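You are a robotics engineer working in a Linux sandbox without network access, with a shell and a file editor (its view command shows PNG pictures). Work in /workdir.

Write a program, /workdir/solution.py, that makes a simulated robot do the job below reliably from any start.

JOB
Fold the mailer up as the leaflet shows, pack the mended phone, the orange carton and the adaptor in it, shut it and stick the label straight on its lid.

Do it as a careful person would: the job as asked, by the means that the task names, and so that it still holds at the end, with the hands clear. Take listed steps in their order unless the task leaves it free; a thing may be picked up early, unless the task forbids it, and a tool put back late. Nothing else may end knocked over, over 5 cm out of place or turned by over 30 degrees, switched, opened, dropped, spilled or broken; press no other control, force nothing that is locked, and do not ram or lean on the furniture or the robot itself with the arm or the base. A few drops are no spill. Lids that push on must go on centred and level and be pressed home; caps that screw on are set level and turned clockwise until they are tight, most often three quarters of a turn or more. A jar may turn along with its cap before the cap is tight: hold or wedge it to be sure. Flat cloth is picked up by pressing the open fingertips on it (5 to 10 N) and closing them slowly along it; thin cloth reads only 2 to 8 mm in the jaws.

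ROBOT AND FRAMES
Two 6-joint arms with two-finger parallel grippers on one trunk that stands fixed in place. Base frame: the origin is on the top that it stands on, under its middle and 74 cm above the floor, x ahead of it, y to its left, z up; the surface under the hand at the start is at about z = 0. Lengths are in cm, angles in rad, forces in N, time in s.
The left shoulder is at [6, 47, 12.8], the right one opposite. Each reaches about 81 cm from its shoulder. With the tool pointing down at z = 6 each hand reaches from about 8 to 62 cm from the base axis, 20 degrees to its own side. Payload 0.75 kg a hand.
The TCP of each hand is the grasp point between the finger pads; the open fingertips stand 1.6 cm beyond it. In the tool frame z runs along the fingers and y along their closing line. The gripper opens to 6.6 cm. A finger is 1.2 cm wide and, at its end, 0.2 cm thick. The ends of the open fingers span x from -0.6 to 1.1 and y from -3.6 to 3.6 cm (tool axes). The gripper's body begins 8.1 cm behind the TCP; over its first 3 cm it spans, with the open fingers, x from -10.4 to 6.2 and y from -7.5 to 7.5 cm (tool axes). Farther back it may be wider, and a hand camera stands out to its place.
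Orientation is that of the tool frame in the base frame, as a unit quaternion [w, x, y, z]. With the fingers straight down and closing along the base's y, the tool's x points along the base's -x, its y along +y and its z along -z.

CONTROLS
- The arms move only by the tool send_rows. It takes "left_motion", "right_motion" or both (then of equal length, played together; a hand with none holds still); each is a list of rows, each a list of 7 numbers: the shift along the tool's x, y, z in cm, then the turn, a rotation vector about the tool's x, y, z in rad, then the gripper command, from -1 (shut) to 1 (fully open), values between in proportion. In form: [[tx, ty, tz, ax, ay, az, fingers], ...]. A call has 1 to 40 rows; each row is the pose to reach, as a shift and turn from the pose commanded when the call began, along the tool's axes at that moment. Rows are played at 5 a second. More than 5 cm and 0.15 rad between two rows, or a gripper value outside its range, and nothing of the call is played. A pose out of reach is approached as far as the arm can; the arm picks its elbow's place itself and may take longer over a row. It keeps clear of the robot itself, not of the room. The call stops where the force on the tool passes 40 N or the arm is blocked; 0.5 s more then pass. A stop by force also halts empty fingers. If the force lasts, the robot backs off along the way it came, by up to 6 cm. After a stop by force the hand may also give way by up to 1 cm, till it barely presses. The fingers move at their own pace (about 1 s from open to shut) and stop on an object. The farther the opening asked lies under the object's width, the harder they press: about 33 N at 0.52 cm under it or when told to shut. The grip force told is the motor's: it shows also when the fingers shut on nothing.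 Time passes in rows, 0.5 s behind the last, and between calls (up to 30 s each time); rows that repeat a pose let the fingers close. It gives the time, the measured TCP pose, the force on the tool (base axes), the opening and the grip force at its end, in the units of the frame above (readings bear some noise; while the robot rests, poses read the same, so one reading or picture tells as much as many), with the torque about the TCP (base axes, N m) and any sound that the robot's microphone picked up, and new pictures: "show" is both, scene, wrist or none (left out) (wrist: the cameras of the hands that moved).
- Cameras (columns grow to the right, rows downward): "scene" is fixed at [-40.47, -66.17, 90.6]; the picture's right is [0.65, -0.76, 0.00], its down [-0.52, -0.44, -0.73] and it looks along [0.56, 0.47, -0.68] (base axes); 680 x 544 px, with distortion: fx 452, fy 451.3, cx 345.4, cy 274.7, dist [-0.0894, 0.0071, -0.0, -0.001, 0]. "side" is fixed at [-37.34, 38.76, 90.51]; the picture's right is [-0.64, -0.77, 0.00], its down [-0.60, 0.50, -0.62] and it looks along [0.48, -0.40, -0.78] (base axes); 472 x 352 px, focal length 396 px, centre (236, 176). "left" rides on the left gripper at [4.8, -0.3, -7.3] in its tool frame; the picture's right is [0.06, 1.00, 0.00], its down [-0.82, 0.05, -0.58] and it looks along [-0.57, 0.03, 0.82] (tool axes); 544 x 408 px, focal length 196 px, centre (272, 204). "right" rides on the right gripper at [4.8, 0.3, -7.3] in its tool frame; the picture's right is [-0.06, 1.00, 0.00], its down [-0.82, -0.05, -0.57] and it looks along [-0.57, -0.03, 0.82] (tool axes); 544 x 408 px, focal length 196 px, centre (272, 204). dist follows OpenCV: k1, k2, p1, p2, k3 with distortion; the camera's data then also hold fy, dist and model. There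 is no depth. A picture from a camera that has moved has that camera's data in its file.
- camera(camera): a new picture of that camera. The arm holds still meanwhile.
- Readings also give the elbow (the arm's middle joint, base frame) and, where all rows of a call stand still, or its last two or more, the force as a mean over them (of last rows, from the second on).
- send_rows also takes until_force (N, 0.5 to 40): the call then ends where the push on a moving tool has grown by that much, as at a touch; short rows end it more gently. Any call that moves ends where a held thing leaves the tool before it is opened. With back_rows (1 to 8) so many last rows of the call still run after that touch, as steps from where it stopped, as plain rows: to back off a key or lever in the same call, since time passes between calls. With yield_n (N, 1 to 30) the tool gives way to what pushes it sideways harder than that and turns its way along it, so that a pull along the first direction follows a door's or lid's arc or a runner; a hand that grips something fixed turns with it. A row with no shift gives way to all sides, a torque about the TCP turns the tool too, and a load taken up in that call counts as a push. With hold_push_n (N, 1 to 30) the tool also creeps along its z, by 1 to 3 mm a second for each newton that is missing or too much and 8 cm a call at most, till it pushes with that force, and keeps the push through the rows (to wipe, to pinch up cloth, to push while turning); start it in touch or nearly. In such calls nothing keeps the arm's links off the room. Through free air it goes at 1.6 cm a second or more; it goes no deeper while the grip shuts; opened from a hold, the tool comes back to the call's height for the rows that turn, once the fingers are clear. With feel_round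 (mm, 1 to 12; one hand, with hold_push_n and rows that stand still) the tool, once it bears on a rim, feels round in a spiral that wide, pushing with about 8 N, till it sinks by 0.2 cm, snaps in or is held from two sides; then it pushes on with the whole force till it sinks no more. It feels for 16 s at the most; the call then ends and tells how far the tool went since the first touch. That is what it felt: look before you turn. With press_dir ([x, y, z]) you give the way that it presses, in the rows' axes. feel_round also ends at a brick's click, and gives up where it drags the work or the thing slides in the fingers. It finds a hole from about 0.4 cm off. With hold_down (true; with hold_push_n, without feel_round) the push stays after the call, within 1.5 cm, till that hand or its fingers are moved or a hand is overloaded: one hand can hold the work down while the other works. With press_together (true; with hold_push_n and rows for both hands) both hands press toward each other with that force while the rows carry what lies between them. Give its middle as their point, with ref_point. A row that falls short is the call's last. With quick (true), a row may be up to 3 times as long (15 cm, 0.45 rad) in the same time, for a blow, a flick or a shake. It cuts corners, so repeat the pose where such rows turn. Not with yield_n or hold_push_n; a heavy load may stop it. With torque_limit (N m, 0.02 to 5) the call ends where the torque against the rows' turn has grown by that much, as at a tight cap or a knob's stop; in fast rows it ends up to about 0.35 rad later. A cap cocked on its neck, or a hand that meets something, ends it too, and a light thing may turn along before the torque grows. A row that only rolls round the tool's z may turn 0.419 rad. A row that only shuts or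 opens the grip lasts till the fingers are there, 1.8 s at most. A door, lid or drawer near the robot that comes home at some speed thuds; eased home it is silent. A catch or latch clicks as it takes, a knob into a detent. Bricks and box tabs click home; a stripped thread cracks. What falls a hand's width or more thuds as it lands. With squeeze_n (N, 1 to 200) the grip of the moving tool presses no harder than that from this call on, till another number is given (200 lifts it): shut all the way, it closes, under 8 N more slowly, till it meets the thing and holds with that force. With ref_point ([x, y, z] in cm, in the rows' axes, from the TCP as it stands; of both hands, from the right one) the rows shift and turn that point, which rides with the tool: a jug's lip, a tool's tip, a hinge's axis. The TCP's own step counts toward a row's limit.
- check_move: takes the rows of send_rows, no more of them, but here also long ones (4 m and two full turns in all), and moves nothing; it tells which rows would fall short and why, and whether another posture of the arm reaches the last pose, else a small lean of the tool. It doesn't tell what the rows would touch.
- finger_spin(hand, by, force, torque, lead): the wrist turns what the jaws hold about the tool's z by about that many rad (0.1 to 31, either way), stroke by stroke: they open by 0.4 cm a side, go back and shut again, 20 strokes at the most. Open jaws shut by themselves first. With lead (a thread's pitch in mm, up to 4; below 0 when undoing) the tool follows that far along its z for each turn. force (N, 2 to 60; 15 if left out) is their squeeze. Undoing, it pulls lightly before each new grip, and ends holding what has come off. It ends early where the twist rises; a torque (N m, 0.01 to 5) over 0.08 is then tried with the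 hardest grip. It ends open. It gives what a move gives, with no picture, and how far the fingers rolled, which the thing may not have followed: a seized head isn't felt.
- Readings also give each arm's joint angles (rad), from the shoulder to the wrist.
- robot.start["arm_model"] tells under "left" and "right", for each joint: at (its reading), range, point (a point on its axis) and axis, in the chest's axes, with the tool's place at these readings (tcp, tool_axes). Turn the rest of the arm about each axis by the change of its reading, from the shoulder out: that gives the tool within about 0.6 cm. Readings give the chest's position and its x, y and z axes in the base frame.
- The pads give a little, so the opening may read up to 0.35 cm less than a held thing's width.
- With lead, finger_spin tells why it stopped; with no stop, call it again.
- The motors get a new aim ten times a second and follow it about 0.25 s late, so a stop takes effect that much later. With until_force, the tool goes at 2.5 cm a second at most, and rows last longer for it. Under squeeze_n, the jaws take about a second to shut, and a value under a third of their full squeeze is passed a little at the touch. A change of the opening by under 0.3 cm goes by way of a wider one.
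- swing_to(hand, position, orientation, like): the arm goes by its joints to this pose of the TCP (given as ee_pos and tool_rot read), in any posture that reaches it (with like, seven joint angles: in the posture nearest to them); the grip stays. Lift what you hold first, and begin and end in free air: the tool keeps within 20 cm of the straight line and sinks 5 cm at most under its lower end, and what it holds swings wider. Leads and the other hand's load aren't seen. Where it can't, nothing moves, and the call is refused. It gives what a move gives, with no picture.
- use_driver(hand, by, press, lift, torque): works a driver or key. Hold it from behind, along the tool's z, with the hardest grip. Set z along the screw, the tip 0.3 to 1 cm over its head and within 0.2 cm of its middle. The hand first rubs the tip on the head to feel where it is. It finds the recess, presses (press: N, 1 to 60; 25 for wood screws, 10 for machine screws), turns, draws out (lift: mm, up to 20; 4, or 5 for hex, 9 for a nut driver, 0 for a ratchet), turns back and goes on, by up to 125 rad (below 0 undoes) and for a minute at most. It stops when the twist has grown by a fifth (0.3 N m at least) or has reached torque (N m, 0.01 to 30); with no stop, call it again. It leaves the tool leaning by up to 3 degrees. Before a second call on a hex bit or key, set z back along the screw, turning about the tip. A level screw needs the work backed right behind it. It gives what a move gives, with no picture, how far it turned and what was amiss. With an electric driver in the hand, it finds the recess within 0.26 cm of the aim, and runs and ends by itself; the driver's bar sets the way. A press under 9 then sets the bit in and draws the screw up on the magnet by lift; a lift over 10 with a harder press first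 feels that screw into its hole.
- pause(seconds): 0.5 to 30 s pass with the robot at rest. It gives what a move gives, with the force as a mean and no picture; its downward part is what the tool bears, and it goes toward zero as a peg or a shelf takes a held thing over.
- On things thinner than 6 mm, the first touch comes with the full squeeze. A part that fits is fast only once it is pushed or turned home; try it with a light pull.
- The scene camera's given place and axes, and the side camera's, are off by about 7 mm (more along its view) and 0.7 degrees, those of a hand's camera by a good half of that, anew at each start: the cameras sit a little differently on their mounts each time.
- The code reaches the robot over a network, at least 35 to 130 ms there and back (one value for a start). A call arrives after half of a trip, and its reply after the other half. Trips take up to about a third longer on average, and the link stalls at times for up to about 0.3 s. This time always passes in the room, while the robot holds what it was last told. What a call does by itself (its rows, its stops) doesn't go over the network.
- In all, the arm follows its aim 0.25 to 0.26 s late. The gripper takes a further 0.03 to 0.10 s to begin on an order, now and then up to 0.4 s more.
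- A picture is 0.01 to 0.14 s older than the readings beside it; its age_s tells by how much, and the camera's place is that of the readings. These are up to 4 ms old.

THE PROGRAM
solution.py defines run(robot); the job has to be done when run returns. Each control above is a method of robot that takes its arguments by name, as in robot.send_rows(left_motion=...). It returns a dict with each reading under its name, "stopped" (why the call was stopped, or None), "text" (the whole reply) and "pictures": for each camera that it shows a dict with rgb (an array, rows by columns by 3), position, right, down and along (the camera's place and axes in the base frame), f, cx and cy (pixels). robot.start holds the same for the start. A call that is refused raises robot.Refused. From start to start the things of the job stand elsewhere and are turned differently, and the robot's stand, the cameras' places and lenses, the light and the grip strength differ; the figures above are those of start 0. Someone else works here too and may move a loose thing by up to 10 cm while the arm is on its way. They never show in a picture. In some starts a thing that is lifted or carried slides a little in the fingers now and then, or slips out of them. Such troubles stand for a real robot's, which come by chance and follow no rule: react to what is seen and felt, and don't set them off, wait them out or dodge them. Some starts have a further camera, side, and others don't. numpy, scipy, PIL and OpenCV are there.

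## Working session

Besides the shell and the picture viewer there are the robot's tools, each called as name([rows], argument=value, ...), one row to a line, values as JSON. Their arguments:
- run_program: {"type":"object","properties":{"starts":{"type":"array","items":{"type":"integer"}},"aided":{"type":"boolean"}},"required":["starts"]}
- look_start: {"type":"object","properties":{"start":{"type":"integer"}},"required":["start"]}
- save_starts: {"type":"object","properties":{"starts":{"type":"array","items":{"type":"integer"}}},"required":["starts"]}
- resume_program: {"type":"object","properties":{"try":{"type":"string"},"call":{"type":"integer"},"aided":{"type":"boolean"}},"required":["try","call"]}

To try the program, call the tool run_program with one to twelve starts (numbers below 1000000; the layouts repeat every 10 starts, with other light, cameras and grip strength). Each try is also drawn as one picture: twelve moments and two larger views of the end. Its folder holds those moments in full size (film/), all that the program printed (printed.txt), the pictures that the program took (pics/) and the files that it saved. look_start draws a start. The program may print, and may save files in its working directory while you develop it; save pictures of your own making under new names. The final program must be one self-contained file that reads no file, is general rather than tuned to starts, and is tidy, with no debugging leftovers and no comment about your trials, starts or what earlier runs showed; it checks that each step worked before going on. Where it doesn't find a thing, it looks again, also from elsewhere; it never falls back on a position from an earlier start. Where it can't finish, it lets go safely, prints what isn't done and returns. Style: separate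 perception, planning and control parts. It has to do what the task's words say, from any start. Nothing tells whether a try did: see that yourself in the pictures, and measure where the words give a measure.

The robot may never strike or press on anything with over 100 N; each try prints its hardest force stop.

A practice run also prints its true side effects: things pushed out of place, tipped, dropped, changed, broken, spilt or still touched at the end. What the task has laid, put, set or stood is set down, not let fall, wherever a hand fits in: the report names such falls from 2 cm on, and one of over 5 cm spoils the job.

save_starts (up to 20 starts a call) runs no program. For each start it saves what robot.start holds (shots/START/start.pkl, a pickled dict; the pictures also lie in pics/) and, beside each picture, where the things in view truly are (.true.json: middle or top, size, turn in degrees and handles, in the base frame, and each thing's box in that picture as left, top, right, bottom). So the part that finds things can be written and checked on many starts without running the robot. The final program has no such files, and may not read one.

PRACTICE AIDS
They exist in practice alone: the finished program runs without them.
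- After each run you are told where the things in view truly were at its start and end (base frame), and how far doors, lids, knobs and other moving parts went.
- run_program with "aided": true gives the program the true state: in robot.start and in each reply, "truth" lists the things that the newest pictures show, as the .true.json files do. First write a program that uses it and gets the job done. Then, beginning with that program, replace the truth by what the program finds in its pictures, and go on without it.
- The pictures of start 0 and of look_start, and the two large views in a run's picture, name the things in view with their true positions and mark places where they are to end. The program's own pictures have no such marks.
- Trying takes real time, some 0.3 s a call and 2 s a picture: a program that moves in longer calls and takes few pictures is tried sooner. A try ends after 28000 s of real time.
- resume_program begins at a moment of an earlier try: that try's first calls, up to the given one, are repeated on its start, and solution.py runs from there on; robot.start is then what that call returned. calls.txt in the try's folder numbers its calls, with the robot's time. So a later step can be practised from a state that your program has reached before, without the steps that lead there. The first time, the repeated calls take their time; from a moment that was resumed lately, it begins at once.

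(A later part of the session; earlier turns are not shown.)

```bash
cd /workdir; cat dev/dbg.py
```

```text
import pickle, time, os
np.set_printoptions(precision=2, suppress=True, linewidth=200)
TRUTH={}; T0=time.time(); CALLS=[0]
SHORT={'mailer lid':'lid','mailer tuck flap':'tuck','mailer back wall':'back','mailer front wall':'front'}
for _s,_n in(('left','L'),('right','R')):
    for _a,_b in(('lid wing','wing'),('back ear','backear'),('front ear','frontear'),('inner wall','inner'),('outer wall','outer'),('wall top','top')): SHORT[f'mailer {_s} {_a}']=_b+_n
NOW={}
CLOCK=[0]
def _note(reply):
    CLOCK[0]=reply.get('clock',CLOCK[0])
    odd=[l for l in reply['text'].split('\n') if l and not l.startswith(('taken','clock','left_','right_','chest','left joints allow','right joints allow','stops so far'))]
    if odd: print('   >> call',CALLS[0],' | '.join(odd)[:300])
    for t in reply.get('truth') or []:
        TRUTH[t['name']]=t
        if 'now' in t: NOW[SHORT[t['name']]]=(t['now'],CLOCK[0])
class Spy:
    def __init__(s,r): s._r=r; s.start=r.start; s.Refused=r.Refused
    def __getattr__(s,n):
        f=getattr(s._r,n)
        def g(**kw):
            r=f(**kw); CALLS[0]+=1; _note(r); return r
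        return g
def angles(rig=None):
    return ' '.join(f"{k}={v:.0f}{'' if rig is None or rig.reply['clock']-t<1 else '?'}" for k,(v,t) in NOW.items() if abs(v)>.7)
def true_angles(): return {k:v for k,(v,t) in NOW.items()}
def rep(rig,hand,tag='',B=Pose()):
    Bi=B.inv(); t=Bi@hand.tip; g=Bi@hand.goal; e=t.minus(g)
    print(f'{tag} {hand.name[0]} goal',g.p,'err',e[:3],np.degrees(e[3:]).round(1),'F',(Bi.R@hand.force).round(1),'w',hand.opening)
def mstate():
    t=TRUTH['mailer']; return f"mailer {t['centre']} {t['yaw']+90} tilt {t['tilt']}"
def overlay(view,M,ang,name,sc=1,pose=None):
    im=cv2.resize(cv2.cvtColor(view.rgb,cv2.COLOR_RGB2BGR),None,fx=sc,fy=sc,interpolation=cv2.INTER_CUBIC)
    for n,P in panel_poses(ang).items():
        X=M@P@OUTLINES[n]
        if (view.depth(X,pose)<1).any(): continue
        cv2.polylines(im,[np.round(((view.project(X,pose)+.5)*sc-.5)*16).astype(np.int32)],True,(255,255,0),1,cv2.LINE_AA,4)
    if name: cv2.imwrite(name,im)
    return im
def dump(o):
    return {k:(('Pose',v.p,v.R) if isinstance(v,Pose) else v) for k,v in o.items()}
def undump(o):
    return {k:(Pose(v[1],v[2]) if isinstance(v,tuple) and len(v)==3 and isinstance(v[0],str) and v[0]=='Pose' else v) for k,v in o.items()}
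def save_state(rig,name,**extra):
    S=dict(reply={k:v for k,v in rig.reply.items() if k!='pictures'},calls=CALLS[0],start={k:v for k,v in FIRST[0].items()},extra=dump(extra),now=dict(NOW),truth=dict(TRUTH),
      hands={n:dump(dict(values=h.model.values,aim=h.aim,wanted=h.wanted,lean=h.lean,gap=h.gap,push=h.push)) for n,h in rig.hands.items()})
    pickle.dump(S,open(f'state_{name}.pkl','wb')); print('STATE',name,'call',CALLS[0],'clock',rig.reply['clock'],'real',round(time.time()-T0))
FIRST=[]
def new_rig(robot):
    FIRST.append(robot.start); _note(robot.start); return Rig(Spy(robot))
def load_state(robot,path):
    S=pickle.load(open('/workdir/runs/'+path,'rb')); FIRST.append(S['start']); CALLS[0]=S['calls']; CLOCK[0]=S['reply']['clock']; NOW.update(S['now']); TRUTH.update(S['truth'])
    rig=Rig.__new__(Rig); rig.robot=Spy(robot); rig.hands={n:Hand(S['start'],n) for n in HANDS}; rig.left,rig.right=rig.hands['left'],rig.hands['right']
    rig.take(S['reply'])
    for n,h in rig.hands.items():
        d=undump(S['hands'][n]); h.model.values=d.pop('values'); h.__dict__.update(d)
    return rig,undump(S['extra'])
def park_pose(hand): return Pose((26,hand.side*30,27),tool_axes(-EZ,vec(-1,hand.side,0)))
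def calibrate(rig):
    start=rig.robot.start
    blank,score=find_blank([View(start['pictures'][n],n) for n in('scene','side') if n in start['pictures']])
    cal=Calibration({n:h.model for n,h in rig.hands.items()},blank)
    for hand in rig.hands.values(): rig.swing(hand,park_pose(hand))
    for hand in rig.hands.values():
        s=hand.side; c=vec(max(blank.p[0],18),blank.p[1],0); views=[]
        for shift,along,cam in (((4,4,20),(0,0,-1),(-1,0,0)),((4,12,12),(0.55,-0.2,-1),(-0.5,1,0)),((12,4,15),(0,0,-1),(0.6,1,0)),((6,12,11),(-0.55,-0.3,-1),(1,0.6,0)),((8,-4,13),(0,-0.6,-1),(-1,0,0))):
            m=vec(1,s,1)
            rig.move(hand,Pose(c+m*shift,tool_axes(m*along,m*cam)),speed=20); 
            views.append(rig.look(hand.name))
        print('fingers',cal.add_fingers(hand.name,views),hand.model.values[11:14])
        for v in views:
            ok=cal.add_blank(v,2.0 if not cal.sightings else 1.0); mis=cal.solve()
        print(mis)
        rig.move(hand,hand.goal.shifted(10*EZ),park_pose(hand),speed=20)
    for h in rig.hands.values(): print(np.degrees(h.model.values[:6]),h.model.values[6:9],np.degrees(h.model.values[9:11]),h.model.values[11:14])
    print(cal.blank.p,cal.blank.yaw,mstate())
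    return cal
def true_pose():
    t=TRUTH['mailer']; return flat_pose(*t['centre'][:2],t['yaw']+90)
def see(rig,tag='',cam='scene'):
    v=rig.look(cam); print('  ==',tag,angles(rig),'|',mstate()); return v
def lean(side,tilt,fwd=0,cam=1):
    """body leans to own side by tilt, to the front by fwd; camera (+x) side towards cam*u"""
    return tool_axes(vec(np.tan(np.radians(fwd)),-side*np.tan(np.radians(tilt)),-1),vec(cam,0,0))
def show(rig,hand,M,name,ang=None,sc=2):
    v=rig.look(hand.name); im=overlay(v,M,true_angles() if ang is None else ang,None,sc)
    pts=hand.model.tcp(hand.joints,hand.model.values)@finger_edges(hand.opening)[0]
    for p in v.project(pts): cv2.circle(im,tuple(np.round((p+.5)*sc-.5).astype(int).tolist()),1,(0,255,0),-1)
    cv2.imwrite(name,im); return v
def drag(rig,B,target):
    L,R=rig.left,rig.right
    H={h:Pose((13.8,h.side*12.3,0),lean(h.side,12)) for h in (L,R)}
    def both(f,speed=15): rig.play({h:h.line(f(h),speed) for h in (L,R)})
    both(lambda h:[(B@H[h].shifted(vec(0,h.side*3,10)),0),B@H[h].shifted(vec(.3,h.side*1.2,1))])
    both(lambda h:[B@H[h].shifted(vec(.3,h.side*1.2,-.3))],3)
    z={h:h.tip.p[2]-.12 for h in (L,R)}; print(z.values())
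    d=target.minus(B)
    both(lambda h:[B.nudged(d*k/4)@H[h].shifted(z[h]*EZ) for k in range(5)],4)
    both(lambda h:[h.goal.shifted(3*EZ)],5); see(rig)
    return true_pose()
def stance(azimuth,tilt,spin=0):
    out=vec(cosd(azimuth),sind(azimuth),0)
    return tool_axes(-out*sind(tilt)-EZ*cosd(tilt),out*cosd(tilt)-EZ*sind(tilt))@turn(EZ,spin)
def st(hand,az,tilt,spin=0): return stance(hand.side*az,tilt,hand.side*spin)
def hold(rig,hand,B,u,v,A,depth=1.3,via=(),z=.3):
    H=B@Pose((u,v,z),A); up=-H.R[:,2]*.5+EZ*.5
    rig.move(hand,*via,(H.shifted(8*up),0),H.shifted(EZ*.8)); rig.move(hand,H.shifted(-depth*EZ),speed=3); rep(rig,hand,'hold',B)
def lift(rig,hand,h=8):
    hand.push=np.zeros(3)
    rig.move(hand,hand.goal.shifted(2*EZ),hand.goal.shifted(2*EZ+(h-2)*(EZ*.5-.5*hand.goal.R[:,2])))
def full():
    t=TRUTH['mailer']; return f"{t['centre']} {t['yaw']+90} tilt {t['tilt']} {t['foot_top_z']}"
def mid(n): return TRUTH[[k for k,v in SHORT.items() if v==n][0]]['centre']
def fat(point,A,gap,toward):
    """tip pose and gap that put the finger on the side `toward` at the point"""
    return Pose(point,A)@Pose((0,-np.sign(A[:,1]@toward)*gap/2,0)),gap
def inB(B,ws): return [(B@w[0],w[1]) if isinstance(w,tuple) else B@w for w in ws]
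def hold2(rig,hand,B,u,v,A,depth=1.5,gap=6.4,via=(),z=.3):
    H=B@Pose((u,v,z),A); up=-H.R[:,2]*.5+EZ*.5
    rig.move(hand,*via,(H.shifted(8*up),gap),H.shifted(EZ*.8)); rig.move(hand,H.shifted(-depth*EZ),speed=3); rep(rig,hand,'hold',B)
def sc(hand,az,tilt,cam):
    """written for the left hand: body leans to az by tilt, camera side towards heading cam"""
    m=vec(1,hand.side,1); return tool_axes(-m*vec(cosd(az)*sind(tilt),sind(az)*sind(tilt),cosd(tilt)),m*vec(cosd(cam),sind(cam),0))
def finger_points(gap):
    t=np.r_[0,np.arange(.1,8.01,.1)]; rows=[]
    for x,y in((-.5-.31*t,.073*t),(-.5-.31*t,.23+.34*t),(.5+.24*t,.073*t),(.5+.24*t,.23+.34*t)):
        for s in(1,-1): rows.append(np.c_[x,s*(y+gap/2),-t])
    return np.vstack(rows)
def inside(p,O):
    ins=np.zeros(len(p),bool)
    for a,b in zip(O,np.roll(O,-1,0)):
        if a[1]!=b[1]: ins^=((a[1]>p[:,1])!=(b[1]>p[:,1]))&(p[:,0]<a[0]+(p[:,1]-a[1])*(b[0]-a[0])/(b[1]-a[1]))
    return ins
def behind(ang,names,u,v,A,extra=0):
    """closed tip pose that just touches the outer face of the (coplanar) panels, its tip under blank point u,v"""
    P=panel_poses(ang)[names[0]]; X=finger_points(0)@(P.R.T@A).T+vec(u,v,0)
    m=np.any([inside(X,OUTLINES[n]) for n in names],0)
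    return Pose(P@vec(u,v,-X[m,2].max()-extra),A)
def gp(room,T,gap,skip=FINGERTIP_BALLS,n=3):
    g=room.gaps(hand_balls(T,gap)[skip:]); return ' '.join(f'{k} {g[k]:.1f}' for k in sorted(g,key=g.get)[:n])
```

```bash
cd /workdir; cat dev/steps.py
```

```text
class C: pass
def go(h,*ws,speed=8,**k): assert C.rig.move(h,*inB(C.B,ws),speed=speed,**k)
def here(h): return C.B.inv()@h.goal
def tell(h,t,c='scene'): rep(C.rig,h,t,C.B); see(C.rig,t,c)
def upd(c='scene'): C.rig.look(c); C.B=true_pose()
def blocks():
    out={n:Block(*TRUTH[n]['centre'][:2],TRUTH[n]['yaw'],TRUTH[n]['size']) for n in('mended phone','orange carton','adaptor') if n in TRUTH}
    t=TRUTH['label']; p=flat_pose(*t['centre'][:2],t['yaw'])@vec(0,3.5,0); out['feeder']=Block(p[0],p[1],t['yaw'],(12.5,16,t['centre'][2])); out['leaflet']=Block(56,-50,0,(26,46,28))
    return out
def room(h,**k): return Room(blocks(),C.B,{**true_angles(),**k},[(C.L if h is C.R else C.R).balls()])
def travel(h,T,gap=None,frame=None):
    gap=h.gap if gap is None else gap; T=(frame or C.B)@T; q=h.posture(T); assert q is not None,'no posture'
    r=plan_route(h.model,h.wanted,q,max(gap,h.gap),room(h)); assert r is not None,'no route '+gp(room(h),T,gap,0)+' / '+gp(room(h),h.goal,gap,0)
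    assert C.rig.play({h:h.through(r,gap,22)})
def park(h): travel(h,park_pose(h),frame=Pose())
def press(h,u,v,A,depth,gap=0,via=()):
    H=Pose((u,v,.3),A); up=-H.R[:,2]*.5+EZ*.5
    travel(h,H.shifted(3*up),gap); go(h,H.shifted(EZ*.8),speed=15); z=.5*abs(A[2,0])+.23*abs(A[2,1])+gap/2*abs(A[2,1]); go(h,H.shifted((z-.15)*EZ),speed=3); h.push=-EZ*(depth if depth>3 else 12); go(h,here(h),here(h)); rep(C.rig,h,'hold',C.B)
def s_poke():
    L,R=C.L,C.R
    press(L,8.9,-3.5,st(L,85,35,-85),1.6)
    v=-6; edge=vec(-13.25,v,0); A=stance(180,8,-90); gap=5; pre=1.8
    def P(d,z,phi=0): return fat(hinge(vec(6.15,0,0),EY,phi)@edge-EX*d+EZ*z,A,gap,-EX)
    def where(): p=(C.B.inv()@R.tip).p-(P(0,0)[0].p); return round(-p[0],2),round(p[2],2)
    for top in (30,54):
        go(R,P(1.5,4),P(.9,.7),speed=15); go(R,P(.9,-.4),speed=3); d,z0=where()
        go(R,P(-pre*.8,z0-.1),speed=2); d,z=where(); print(z0,d,z)
        go(R,*[P(d-pre*(1 if a<32 else .4),z0,a) for a in np.arange(6,top+1,6)],speed=10)
        if top>30: tell(R,'poked','left')
        go(R,*[P(d+.2*k,z0,top*(1-k/8)) for k in range(1,5)],P(1.5,z0,top*.35),speed=10); tell(R,'rest','left')
AF=stance(180,35,-90)
def PF(u,z): return fat(vec(u,-6,z),AF,3,-EX)
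def QF(phi,r=5.5): return PF(-6.15-r*cosd(phi)-.2*sind(phi),.15+r*sind(phi)-.2*cosd(phi))
def s_precrease():
    L,R=C.L,C.R
    go(R,PF(-15,6),PF(-14.5,.7),PF(-12,.7),speed=10)
    lift(C.rig,L,9); press(L,0,-1,st(L,70,35,-70),1)
    go(R,*[QF(a) for a in np.linspace(8,68,5)]); tell(R,'top','left')
    go(R,*[QF(a) for a in np.linspace(68,15,4)],PF(-15.5,2),PF(-15.5,8),speed=12); tell(R,'rest','left')
def s_back():
    L,R=C.L,C.R
    A=sc(R,180,42,0)
    go(R,Pose((-10,-9,10),sc(R,180,30,70)),Pose((-7,-7,10),A),speed=15)
    lift(C.rig,L,10); go(L,Pose((12,18,12),st(L,90,45,0)),speed=15); upd()
    press(R,-3.3,-3,A,.7,5); upd(); tell(R,'held')
    G=['back','backearL','lid','wingL']
    def T(phi,r,v,az,t,e=0): return behind({'back':phi},G,6.15+r,v,st(L,az,t,0),e)
    t0=Pose((19.8,14,.8),st(L,90,52,0))
    go(L,(t0.shifted(vec(0,3,3)),0),t0.shifted(vec(0,3,0)),t0); tell(L,'under')
    for ws in (((25,13.9,14,90,56),(38,13.9,13.8,80,62),(52,13.5,13.3,65,72),(70,12,12,55,72)),((85,9,8,55,62),(100,6,5,55,52),(115,6,4,52,48),(130,6,3,50,45)),((145,6,3,45,42),(160,6,3,45,42)),((170,6,3,45,42),)):
        go(L,*[T(*w) for w in ws]); tell(L,f'phi {ws[-1][0]}')
    go(L,*[T(a,6,4,50,45) for a in (150,130,110,90)],T(65,6,6,60,62)); go(L,here(L).shifted(vec(3,14,4))); tell(L,'rest')
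def s_front():
    L,R=C.L,C.R
    lift(C.rig,R,4); travel(R,*PF(-15.5,5)); upd()
    press(L,3,0,sc(L,100,30,0),1); upd()
    go(R,PF(-15,3),PF(-14.5,.5),PF(-12.3,.5),speed=10)
    go(R,*[QF(a) for a in np.linspace(8,135,10)]); tell(R,'mid','right')
    go(L,here(L).shifted(vec(0,0,2)),here(L).shifted(vec(1,4,10)),speed=15)
    go(R,*[QF(a) for a in np.linspace(135,165,4)]); tell(R,'top','right')
    go(R,*[QF(a) for a in np.linspace(165,60,7)],PF(-12,10),speed=12); tell(R,'rest')
def begin(robot,path):
    C.rig,S=load_state(robot,path); C.B=S['B']; C.L,C.R=C.rig.left,C.rig.right
def mark(n): save_state(C.rig,n,B=C.B)
EAR={'front':np.array([(-15,160,52,-90),(20,160,42,-70),(55,140,32,-50),(90,130,30,-40),(120,110,22,-25),(150,60,15,0),(175,20,22,0)]),
     'back':np.array([(-15,20,52,60),(20,40,52,80),(55,75,42,80),(90,100,24,30),(120,120,22,0),(150,140,22,0),(175,160,22,0)])}
def table(t,x): return [np.interp(x,t[:,0],c) for c in t.T[1:]]
def s_ear(h,which,top=180):
    side='L' if h.side>0 else 'R'; name=which+'ear'+side; su=1 if which=='back' else -1; wall=NOW[which][0]
    def T(a,r=4.2,hh=2.2):
        P=panel_poses({which:wall,name:a})[name]
        return Pose(P@vec(su*(6.15+hh),h.side*(10+r),-.35),sc(h,*table(EAR[which],a)))
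    a0=NOW[name][0]
    travel(h,T(a0-20).shifted(EZ*.5),0); tell(h,'at')
    for r in((a0,90),(105,140),(150,165),(170,top)):
        go(h,*[T(a) for a in np.linspace(*r,5)]); tell(h,f'ear {r[1]}',h.name)
    go(h,*[T(a) for a in np.linspace(top,62,7)]); go(h,here(h).shifted(-4*here(h).R[:,2])); tell(h,'rest',h.name)
def roll_point(hand,a,s,u=0):
    side='L' if hand.side>0 else 'R'
    n='outer' if s<7.1 else 'inner'
    return panel_poses({'outer'+side:a[0],'top'+side:a[1],'inner'+side:a[2]})[n+side]@vec(u,hand.side*(10.3+s),-.05)
def other(h): return C.L if h is C.R else C.R
def PW(h,th,v=4,hh=5.3,tilt=25):
    """pinch on the front wall"""
    return hinge(vec(-6.15,0,.15),EY,th-90)@Pose((-6.15,h.side*v,.15+hh),sc(h,90,tilt,90))
def s_under(h):
    o=other(h); out=h.side*EY; u=-3.5; A=sc(h,90,45,180); th=NOW['front'][0]
    travel(h,*fat(vec(u,h.side*26.5,4),A,4,out))
    travel(o,PW(o,th,hh=9),3); go(o,PW(o,th)); go(o,(PW(o,th),0)); go(o,PW(o,th).shifted(vec(.5,0,3.2))); tell(o,'lifted')
    go(h,fat(vec(u,h.side*26,.3),A,4,out),fat(vec(u,h.side*24,.3),A,4,out))
    go(o,PW(o,th)); go(o,(PW(o,th),3)); go(o,PW(o,th,hh=9)); upd(); tell(h,'under')
def s_earback(h,which,top=-85):
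    side='L' if h.side>0 else 'R'; name=which+'ear'+side; su=1 if which=='back' else -1; wall=NOW[which][0]
    def T(a,r=4.2,hh=3):
        P=panel_poses({which:wall,name:a})[name]
        return Pose(P@vec(su*(6.15+hh),h.side*(10+r),.65),sc(h,np.interp(a,[-90,20],[100,50]),30,170))
    travel(h,T(20).shifted(EZ*.5),0)
    go(h,*[T(a) for a in np.linspace(20,top,7)]); tell(h,'earback',h.name)
    go(h,*[T(a) for a in np.linspace(top,-15,4)]); go(h,here(h).shifted(-5*here(h).R[:,2])); tell(h,'rest',h.name)
def s_kick(h,which,top=-102):
    side='L' if h.side>0 else 'R'; name=which+'ear'+side; su=1 if which=='back' else -1; wall=NOW[which][0]
    tilt,hh=(40,3.8) if which=='back' else (20,4.2)
    G=panel_poses({which:90})[which].inv()@Pose((su*6.15,h.side*13.6,.15+hh),sc(h,90,tilt,90))
    def T(w,a,back=0): return panel_poses({which:w,name:a})[name]@G@Pose((0,0,-back))
    a0=NOW[name][0]
    travel(h,T(wall,a0,5),3); go(h,T(wall,a0)); go(h,(T(wall,a0),0),T(wall,a0),T(wall,a0)); tell(h,'pinched',h.name)
    go(h,T(92,a0),*[T(92,a) for a in np.linspace(a0,top,8)],speed=10); tell(h,'twisted',h.name)
    go(h,*[T(90,a) for a in np.linspace(top,-60,4)],(T(90,-60),3),T(88,-60,5),speed=10); tell(h,'rest',h.name)
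EAR={'front':[[(-15,150,25,-60),(15,140,22,-60),(45,120,22,-30),(75,100,22,0),(105,100,22,0),(135,80,20,0),(170,60,22,0)]],
     'back':[[(-15,65,52,120),(20,72,52,125),(105,80,52,150)],[(35,165,40,10),(90,165,33,0),(170,168,33,0)]]}
def table(t,x): t=np.array(t,float); return [np.interp(x,t[:,0],c) for c in t.T[1:]]
def s_ear(h,which,wall=86):
    side='L' if h.side>0 else 'R'; name=which+'ear'+side; su=1 if which=='back' else -1
    for tb in EAR[which]:
        def T(a): return behind({which:wall,name:a},[name],su*(6.15+3),h.side*14.3,sc(h,*table(tb,a)))
        a0=NOW[name][0]-18; top=tb[-1][0]
        travel(h,T(a0),0)
        go(h,*[T(a) for a in np.linspace(a0,top,14)],speed=10); C.rig.take(C.rig.robot.pause(seconds=1.5)); tell(h,f'ear {top}',h.name)
        go(h,*[T(a) for a in np.linspace(top,top*.55-20,7)],speed=12); go(h,here(h).shifted(-3*here(h).R[:,2])); tell(h,'rest',h.name)

ROLL=[(10,0,13.7,45,4,1),(25,4,13.2,45,4,1),(45,6,12.8,45,4,1),(60,8,12.6,45,4,1),(75,10,12.5,45,4,1),(90,12,12.5,45,4,1),(91,20,12.5,45,4,1),(91,28,12.4,45,4,1),(91,34,12.3,38,2,1),(91,39,12.3,25,0,1),
      (91,44,12.3,10,0,-1),(90,48,12.3,0,2,-1),(90,52,12.3,0,6.4,-1),(90,62,12.3,0,5.2,-1),(90,72,12.3,0,3.6,-1),(90,82,12.3,0,2.4,-1),(90,90,12.3,0,1.3,-1)]
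def roll_pose(h,o,a,s,t,g,f,u=-1.2): return fat(roll_point(h,(o,a,a),s,u),turn(EY,-5)@sc(h,90,t,0),g,f*h.side*EY)
def kick_pose(h,which,w,a,back=0):
    side='L' if h.side>0 else 'R'; name=which+'ear'+side; su=1 if which=='back' else -1
    tilt,hh=(40,3.8) if which=='back' else (20,4.2)
    G=panel_poses({which:90})[which].inv()@Pose((su*6.15,h.side*13.6,.15+hh),sc(h,90,tilt,90))
    return panel_poses({which:w,name:a})[name]@G@Pose((0,0,-back))
def ear_pose(h,which,tb,a,wall=86):
    name=which+'ear'+('L' if h.side>0 else 'R')
    return behind({which:wall,name:a},[name],(1 if which=='back' else -1)*9.15,h.side*14.3,sc(h,*table(tb,a)))

def s_kick(h,which,top=-102):
    name=which+'ear'+('L' if h.side>0 else 'R'); wall=NOW[which][0]; a0=NOW[name][0]
    def T(w,a,back=0): return kick_pose(h,which,w,a,back)
    travel(h,T(wall,a0,5),3); go(h,T(wall,a0)); go(h,(T(wall,a0),0),T(wall,a0),T(wall,a0))
    go(h,T(92,a0),*[T(92,a) for a in np.linspace(a0,top,8)],speed=10); tell(h,'twisted',h.name)
    go(h,*[T(90,a) for a in np.linspace(top,-60,4)],(T(90,-60),3),T(88,-60,4.5),speed=10)
    if which=='back': go(h,T(88,-30,6),T(88,0,8),speed=12)
    tell(h,'rest',h.name)
def slide(h,u,v,A,force=12):
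    h.push=np.zeros(3); H=Pose((u,v,.3),A); z=.5*abs(A[2,0])+.23*abs(A[2,1])
    go(h,here(h).shifted(EZ*.4),H.shifted((z+.3)*EZ)); go(h,H.shifted((z-.15)*EZ),speed=3); h.push=-EZ*force; go(h,here(h),here(h)); rep(C.rig,h,'hold',C.B)
ROLL=[(10,0,13.7,35,30,4,1),(25,4,13.2,35,30,4,1),(45,6,12.8,35,30,4,1),(60,8,12.6,35,30,4,1),(75,10,12.5,35,30,4,1),(90,12,12.5,35,25,4,1),(91,20,12.5,35,20,4,1),(91,28,12.4,33,15,4,1),(91,34,12.3,28,10,2,1),(91,39,12.3,20,0,0,1),
      (91,44,12.3,10,0,0,-1),(90,48,12.3,0,0,2,-1),(90,52,12.3,0,0,6.4,-1),(90,62,12.3,0,0,5.2,-1),(90,72,12.3,0,0,3.6,-1),(90,82,12.3,0,0,2.4,-1),(90,90,12.3,0,0,1.3,-1)]
def roll_pose(h,o,a,s,t,cam,g,f,u=-1.2): return fat(roll_point(h,(o,a,a),s,u),turn(EY,-5)@sc(h,90,t,cam),g,f*h.side*EY)
def under_pose(h,v,z,u=-1.2): return fat(vec(u,h.side*v,z),turn(EY,-5)@sc(h,90,35,30),4,h.side*EY)
ROLL=[(10,0,13.7,30,30,4,1),(25,4,13.2,30,30,4,1),(45,6,12.8,32,30,4,1),(60,8,12.6,35,30,4,1),(75,10,12.5,35,30,4,1),(90,12,12.5,35,25,4,1),(91,20,12.5,35,20,4,1),(91,28,12.4,33,15,4,1),(91,34,12.3,28,10,2,1),(91,39,12.3,20,0,0,1),
      (91,44,12.3,10,0,0,-1),(90,48,12.3,0,0,2,-1),(90,52,12.3,0,0,6.4,-1),(90,62,12.3,0,0,5.2,-1),(90,72,12.3,0,0,3.6,-1),(90,82,12.3,0,0,2.4,-1),(90,90,12.3,0,0,1.3,-1)]
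def roll_pose(h,o,a,s,t,cam,g,f,u=-1.2): return fat(roll_point(h,(o,a,a),s,u),turn(EY,-5*min(o/90,1))@sc(h,90,t,cam),g,f*h.side*EY)
def under_pose(h,v,z,u=-1.2): return fat(vec(u,h.side*v,z),sc(h,90,30,30),4,h.side*EY)
STRADDLE=[(6.2,7.5,6.6),(6.2,5.5,6.6),(6.4,4.3,5.2),(7.3,3.4,3.6),(8.5,2.8,2.2),(9.5,2.5,1.1)]
def straddle_pose(h,v,z,g,u=-1.2): return fat(vec(u,h.side*v,z),turn(EY,-5)@sc(h,90,0,0),g,-h.side*EY)
def brief(h,t,c='scene'):
    C.rig.look(c); Bi=C.B.inv(); e=(Bi@h.tip).minus(Bi@h.goal); a=true_angles(); s='L' if h.side>0 else 'R'; m=TRUTH['mailer']
    print(t,'err',e[:3].round(1),'F',(Bi.R@h.force).round(0),'w',h.opening,' '.join(f'{k}={a.get(k+x,0):.0f}' for k,x in(('outer',s),('top',s),('inner',s),('front',''),('back',''),('frontear',s),('backear',s))),m['centre'],m['yaw']+90,m['tilt'])
# (psi, lever, tilt, cam, gap, finger)
CURL=[(125,4.6,35,20,4,1),(140,4.5,37,18,4,1),(148,4.5,38,18,2,1),(151,4.4,34,18,0,1),(152,4.3,24,15,0,-1),(153,4.2,23,15,3,-1),(154,4,24,15,6.6,-1),(161,4,31,15,6.3,-1),(170,4,32,15,5.9,-1),(190,4,28,12,5.7,-1),
      (210,4,20,8,4.9,-1),(230,4.2,12,4,3.8,-1),(250,4.5,5,0,2.6,-1),(270,4.8,0,0,1.1,-1)]
def curl_pose(h,psi,lever,t,cam,g,f,u=-1.2):
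    top=min(psi-102,92); p=roll_point(h,(90,top,psi-90-top),7.8+lever,u)
    return fat(p,turn(EY,-5)@sc(h,90,t,cam),g,f*h.side*EY)
def s_grip(h,v=6):
    th=NOW['front'][0]
    travel(h,PW(h,th,v,9),3); go(h,PW(h,th,v)); go(h,(PW(h,th,v),0),PW(h,th,v),PW(h,th,v))
def s_ungrip(h):
    h.push=np.zeros(3); T=here(h); go(h,T,(T,3)); go(h,T@Pose((0,0,-4.5)))
def s_shift(h,target):
    T=here(h); d=target.minus(C.B); B=C.B
    assert C.rig.move(h,*[B.nudged(d*k/4)@T for k in range(1,5)],speed=6); C.B=target; brief(h,'shifted'); upd()
def s_under(h):
    o=other(h); T=here(o); o.push=np.zeros(3)
    travel(h,*under_pose(h,26.5,4)); go(o,T.shifted(vec(.5,0,3.2))); brief(o,'lifted')
    go(h,under_pose(h,26,.3),under_pose(h,24,.3)); go(o,T)
def s_roll(h,lean=95):
    o=other(h); A=turn(EY,-5)@sc(h,90,0,0)
    o.push=vec(3*(lean>90),0,-10); go(o,PW(o,lean,6),PW(o,lean,6)); upd(); brief(h,'a')
    go(h,*[roll_pose(h,*w) for w in ROLL[:6]])
    go(h,*[curl_pose(h,*w) for w in CURL[:7]],speed=6)
    o.push=vec(0,0,-10); go(o,PW(o,89,6),PW(o,89,6)); brief(h,'b')
    def P(z,g): return fat(vec(-1.2,h.side*10.5,z),A,g,h.side*EY)
    go(h,*[curl_pose(h,*w) for w in CURL[7:12]],P(2,3.5),P(1,3.5),speed=5); brief(h,'c')
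    go(h,P(1,2.2),P(1,1),(P(1,1)[0],0),speed=4); brief(h,'sq')
    go(h,(here(h),3),here(h).shifted(8*EZ)); brief(h,'open')
    go(h,(Pose((-1,h.side*9.85,9),A),0),Pose((-1,h.side*9.85,7.5),A)); h.push=-25*EZ; go(h,here(h),here(h),here(h)); brief(h,'press')
    lift(C.rig,h,4)
def s_roll(h,lean=95):
    o=other(h); A=turn(EY,-5)@sc(h,90,0,0)
    o.push=vec(3*(lean>90),0,-10); go(o,here(o),here(o)); upd(); go(o,PW(o,lean,6),PW(o,lean,6)); upd(); brief(h,'a')
    go(h,*[roll_pose(h,*w) for w in ROLL[:6]])
    go(h,*[curl_pose(h,*w) for w in CURL[:7]],speed=6); upd()
    o.push=vec(0,0,-10); go(o,PW(o,89,6),PW(o,89,6)); brief(h,'b')
    def P(z,g): return fat(vec(-1.2,h.side*10.5,z),A,g,h.side*EY)
    go(h,*[curl_pose(h,*w) for w in CURL[7:12]],P(2,3.5),P(1,3.5),speed=5); brief(h,'c')
    go(h,P(1,2.2),P(1,1),(P(1,1)[0],0),speed=4); brief(h,'sq')
    go(h,(here(h),3),here(h).shifted(8*EZ)); brief(h,'open'); upd()
    s_click(h)
def s_click(h):
    A=sc(h,90,0,60); T=Pose((-2,h.side*9.65,7.6),A)
    go(h,(T.shifted(1.5*EZ),0),T.shifted(.4*EZ)); go(h,T,speed=2); brief(h,'touch')
    for f in (12,25):
        h.push=-f*EZ; go(h,here(h),here(h),here(h)); brief(h,'press')
    lift(C.rig,h,4)
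WING=[(-15,45,45,150),(15,45,35,150),(45,45,25,150),(75,60,25,150),(105,120,15,120),(135,150,25,120),(160,165,35,120),(176,165,45,120)]
def lidtell(h,t,c='scene'):
    C.rig.look(c); Bi=C.B.inv(); e=(Bi@h.tip).minus(Bi@h.goal); a=true_angles(); m=TRUTH['mailer']
    print(t,'err',e[:3].round(1),'F',(Bi.R@h.force).round(0),'w',h.opening,' '.join(f'{k}={a.get(k,0):.0f}{"" if C.rig.reply["clock"]-NOW[k][1]<1 else "?"}' for k in('back','lid','wingL','wingR','tuck','front')),m['centre'],m['yaw']+90,m['tilt'])
def wing_pose(h,a,lid=0,back=86):
    n='wing'+('L' if h.side>0 else 'R')
    return behind({'back':back,'lid':lid,n:a},[n],20.6,h.side*13.8,sc(h,*table(WING,a)))
def s_wing(h):
    n='wing'+('L' if h.side>0 else 'R'); lid=NOW['lid'][0]
    travel(h,wing_pose(h,-25,lid),0)
    for r in((-25,45),(60,105),(120,150),(160,176)):
        go(h,*[wing_pose(h,a,0) for a in np.linspace(*r,5)]); lidtell(h,f'w {r[1]}')
    go(h,wing_pose(h,176,-10)); lidtell(h,'-10'); go(h,wing_pose(h,176,-20)); lidtell(h,'-20')
    go(h,*[wing_pose(h,a,0) for a in np.linspace(176,65,7)],speed=12); go(h,here(h).shifted(-3*here(h).R[:,2])); lidtell(h,'rest')
WING=[(-15,45,45,170),(15,45,45,170),(45,60,28,150),(75,75,25,150),(105,115,25,125),(135,135,25,120),(155,150,35,120),(176,165,45,120)]
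def wing_pose(h,a,lid=0,back=86):
    n='wing'+('L' if h.side>0 else 'R')
    return behind({'back':back,'lid':lid,n:a},[n],18.3,h.side*13.8,sc(h,*table(WING,a)))
def s_wing(h):
    n='wing'+('L' if h.side>0 else 'R'); lid=NOW['lid'][0]
    travel(h,wing_pose(h,-25,lid),0)
    for r,l in(((-25,30),8),((40,60),8),((70,105),3),((120,150),-5),((160,176),-8)):
        go(h,*[wing_pose(h,a,l) for a in np.linspace(*r,5)]); lidtell(h,f'w {r[1]}')
    go(h,wing_pose(h,176,-18)); lidtell(h,'-18')
    go(h,*[wing_pose(h,a,0) for a in np.linspace(176,65,7)],speed=12); go(h,here(h).shifted(-3*here(h).R[:,2])); lidtell(h,'rest')
def tuck_pose(h,lid,a,t,cam,back=0,v=4.5,r=3):
    side=vec(0,h.side,0); A=tool_axes(-(EX*cosd(t)+side*sind(t)),cam*(side*cosd(t)-EX*sind(t)))
    return panel_poses({'back':85,'lid':lid,'tuck':a})['tuck']@Pose((25.2+r,h.side*v,.15),A)@Pose((0,0,-back))
def s_hold(h,lean=87,f=10):
    s_grip(h); h.push=vec(0,0,-f); go(h,PW(h,lean,6),PW(h,lean,6))
def s_tuck(h,top=112,bend=-45):
    def T(l,a,b=0): return tuck_pose(h,l,a,20,1,b,2,3.6)
    l0=NOW['lid'][0]; a0=NOW['tuck'][0]
    travel(h,T(l0,a0,5),4); go(h,T(l0,a0)); go(h,(T(l0,a0),0),T(l0,a0),T(l0,a0)); lidtell(h,'pinch')
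    go(h,*[T(l0+(bend-l0)*k,a0+(top-a0)*k) for k in np.linspace(0,1,9)]); lidtell(h,'twisted')
    go(h,*[T(bend*(1-.5*k),top*(1-.45*k)) for k in np.linspace(0,1,5)],(T(bend*.5,top*.55),4),T(bend*.5,top*.55,5)); lidtell(h,'rest')
def travel(h,T,gap=None,frame=None,load=NO_LOAD,skip=None):
    gap=h.gap if gap is None else gap; T=(frame or C.B)@T; q=h.posture(T); assert q is not None,'no posture'
    rm=room(h); rm.blocks.pop(skip,None)
    r=plan_route(h.model,h.wanted,q,max(gap,h.gap,h.opening),rm,load); assert r is not None,'no route '+gp(room(h),T,gap,0)+' / '+gp(room(h),h.goal,gap,0)
    assert C.rig.play({h:h.through(r,gap,22)})
# item bottom-centre path in the box: (u, z, lean back)
PUT={'mended phone':(-1.5,[(-1,9,20),(.5,5.5,17),(3.2,2,15),(3.35,.95,15)]),'orange carton':(4.3,[(-1.3,9,20),(-1.1,5.5,10),(-1.4,2.8,0),(-1.6,.9,-2)]),'adaptor':(-3.8,[(-1.3,9,20),(-1.1,5.5,10),(-1.4,2.8,0),(-1.7,.7,-1)])}
def put_pose(name,u,z,lean,sg=1,up=.5):
    return Pose((u,PUT[name][0],z),turn(EY,-lean))@Pose((0,0,up),tool_axes(-EZ,sg*EY))
PUT={'mended phone':(1.5,[(-1.3,9,22),(.3,5.5,19),(3.1,2.2,18),(3.4,1.15,18)]),'orange carton':(4,[(-1.5,9,22),(-1.1,5.5,10),(-1.4,2.8,0),(-1.6,.8,-1)]),'adaptor':(-3.8,[(-1.5,9,22),(-1.1,5.5,10),(-1.4,2.8,0),(-1.7,.5,-1)])}
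def items(): 
    Bi=C.B.inv(); print('   ',*[f"{n[:7]} {(Bi@vec(*TRUTH[n]['centre'])).round(1)} {wrap(TRUTH[n]['yaw']-C.B.yaw,180):.0f} t{TRUTH[n]['tilt']}" for n in PUT],mstate())
def s_pack(h,name):
    t=TRUTH[name]; P=flat_pose(*t['centre'][:2],t['yaw']); w,l,th=t['size']; gap=min(w+1.6,6.5); best=None
    rm=room(h); rm.blocks.pop(name)
    for sg in(1,-1):
        G=P@Pose((0,0,.5),tool_axes(-EZ,sg*EY)); q=h.posture(G)
        if q is None: continue
        g=rm.gaps(arm_balls(h.model,q,gap)); g.pop('table'); sc_=min(g.values(),default=0); sc_=min(sc_,2)+joint_margin(h.chain,q)
        if best is None or sc_>best[0]: best=sc_,G
    G=best[1]; travel(h,G.shifted(5*EZ),gap,Pose()); C.rig.look(h.name); C.rig.move(h,G,speed=6); C.rig.move(h,(G,0),G,G); print(name,'w',h.opening,h.tip.minus(G))
    C.rig.move(h,G.shifted(4*EZ),carrying=True)
    load=np.array([(x,y,.5-th/2,th/2+.3) for x in np.linspace(-l/2+.8,l/2-.8,5) for y in(-w/2+.8,w/2-.8)])
    W=[put_pose(name,*p) for p in PUT[name][1]]
    travel(h,W[0],0,load=load,skip=name); upd(h.name)
    go(h,*W[1:-1],speed=6); go(h,W[-1],speed=3); lidtell(h,'down',h.name); items()
    T=W[-1].shifted(-.3*EX*(name=='mended phone')); go(h,(T,w+.6),T,T); upd(h.name); items()
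    go(h,W[2].shifted(-.4*EX*(name=='mended phone')+.8*EZ),(W[1],3),W[0],speed=8); upd(h.name); items()
def s_nudge(h,name):
    t=TRUTH[name]; P=flat_pose(*t['centre'][:2],t['yaw']); out=unit((P.p-h.chain.points[0])*[1,1,0])
    d=P.R[:,1]*np.sign(P.R[:,1]@out)
    A=turn(np.cross(EZ,out),22)@tool_axes(-EZ,-out); s=P.p-d*(t['size'][1]/2+1.3)+EZ*.5
    travel(h,Pose(s+9*EZ,A),0,Pose()); assert C.rig.move(h,Pose(s,A),speed=6); assert C.rig.move(h,Pose(s+10*d,A),speed=6); C.rig.move(h,Pose(s+9.5*d,A),Pose(s+9*d+8*EZ,A)); C.rig.look(h.name); print(TRUTH[name])
SHUT=[(99,59,1.5,4.2,40),(92,88,2,4.3,40),(70,100,3,4.3,35),(45,110,4,4.2,25),(33,110,4,4,20),(22,100,4,3.3,15)]
def shut_pose(h,al,th,s,r,t,back=85,v=0,cam=1):
    P=panel_poses({'back':back,'lid':180-back-al,'tuck':th}); a=P['lid']@vec(25.2-s,v,0); b=P['tuck']@vec(25.2+r,v,0)
    y=unit(a-b); z=np.cross(EY,y); z*=-np.sign(z[2]); side=h.side*EY
    return Pose((a+b)/2,tool_axes(z*cosd(t)-side*sind(t),cam*side)),np.linalg.norm(a-b)
def lid_pose(h,al,s,lean,t,gap,back=87,v=0):
    a=panel_poses({'back':back,'lid':180-back-al})['lid']@vec(25.2-s,v,-.15)
    return fat(a,turn(EY,-lean)@sc(h,90,t,90),gap,EX)
def s_shut(h):
    W=[shut_pose(h,*w) for w in SHUT]
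    travel(h,W[0][0]@Pose((0,0,-4)),6); go(h,W[0],speed=6); lidtell(h,'on')
    for a,b in zip(SHUT,SHUT[1:]):
        go(h,*[shut_pose(h,*w) for w in np.linspace(a,b,4)[1:]],speed=6); lidtell(h,f'{b[:2]}')
    go(h,lid_pose(h,15,3.5,15,10,6.6),speed=5); lidtell(h,'15')
    go(h,lid_pose(h,8,3,8,5,6.6),lid_pose(h,0,3,0,0,6.6),speed=5); lidtell(h,'0')
    h.push=-12*EZ; go(h,here(h),here(h),here(h)); lidtell(h,'press')
    lift(C.rig,h,5); lidtell(h,'free'); C.rig.take(C.rig.robot.pause(seconds=20)); lidtell(h,'later')
def label_axes(az,e,cam):
    """label frame: x along the label away from the robot; fingers point to heading az, e below level"""
    d=vec(cosd(az)*cosd(e),sind(az)*cosd(e),-sind(e)); return tool_axes(d,cam*vec(-sind(az),cosd(az),0))
def lab(h,t,name=None):
    v=C.rig.look(h.name); T=TRUTH['label']; Fi=C.F.inv(); e=(Fi@h.tip).minus(Fi@h.goal)
    print(t,'err',e[:3].round(1),'F',(Fi.R@h.force).round(0),'w',h.opening,{k:v for k,v in T.items() if k not in('name','box')})
```

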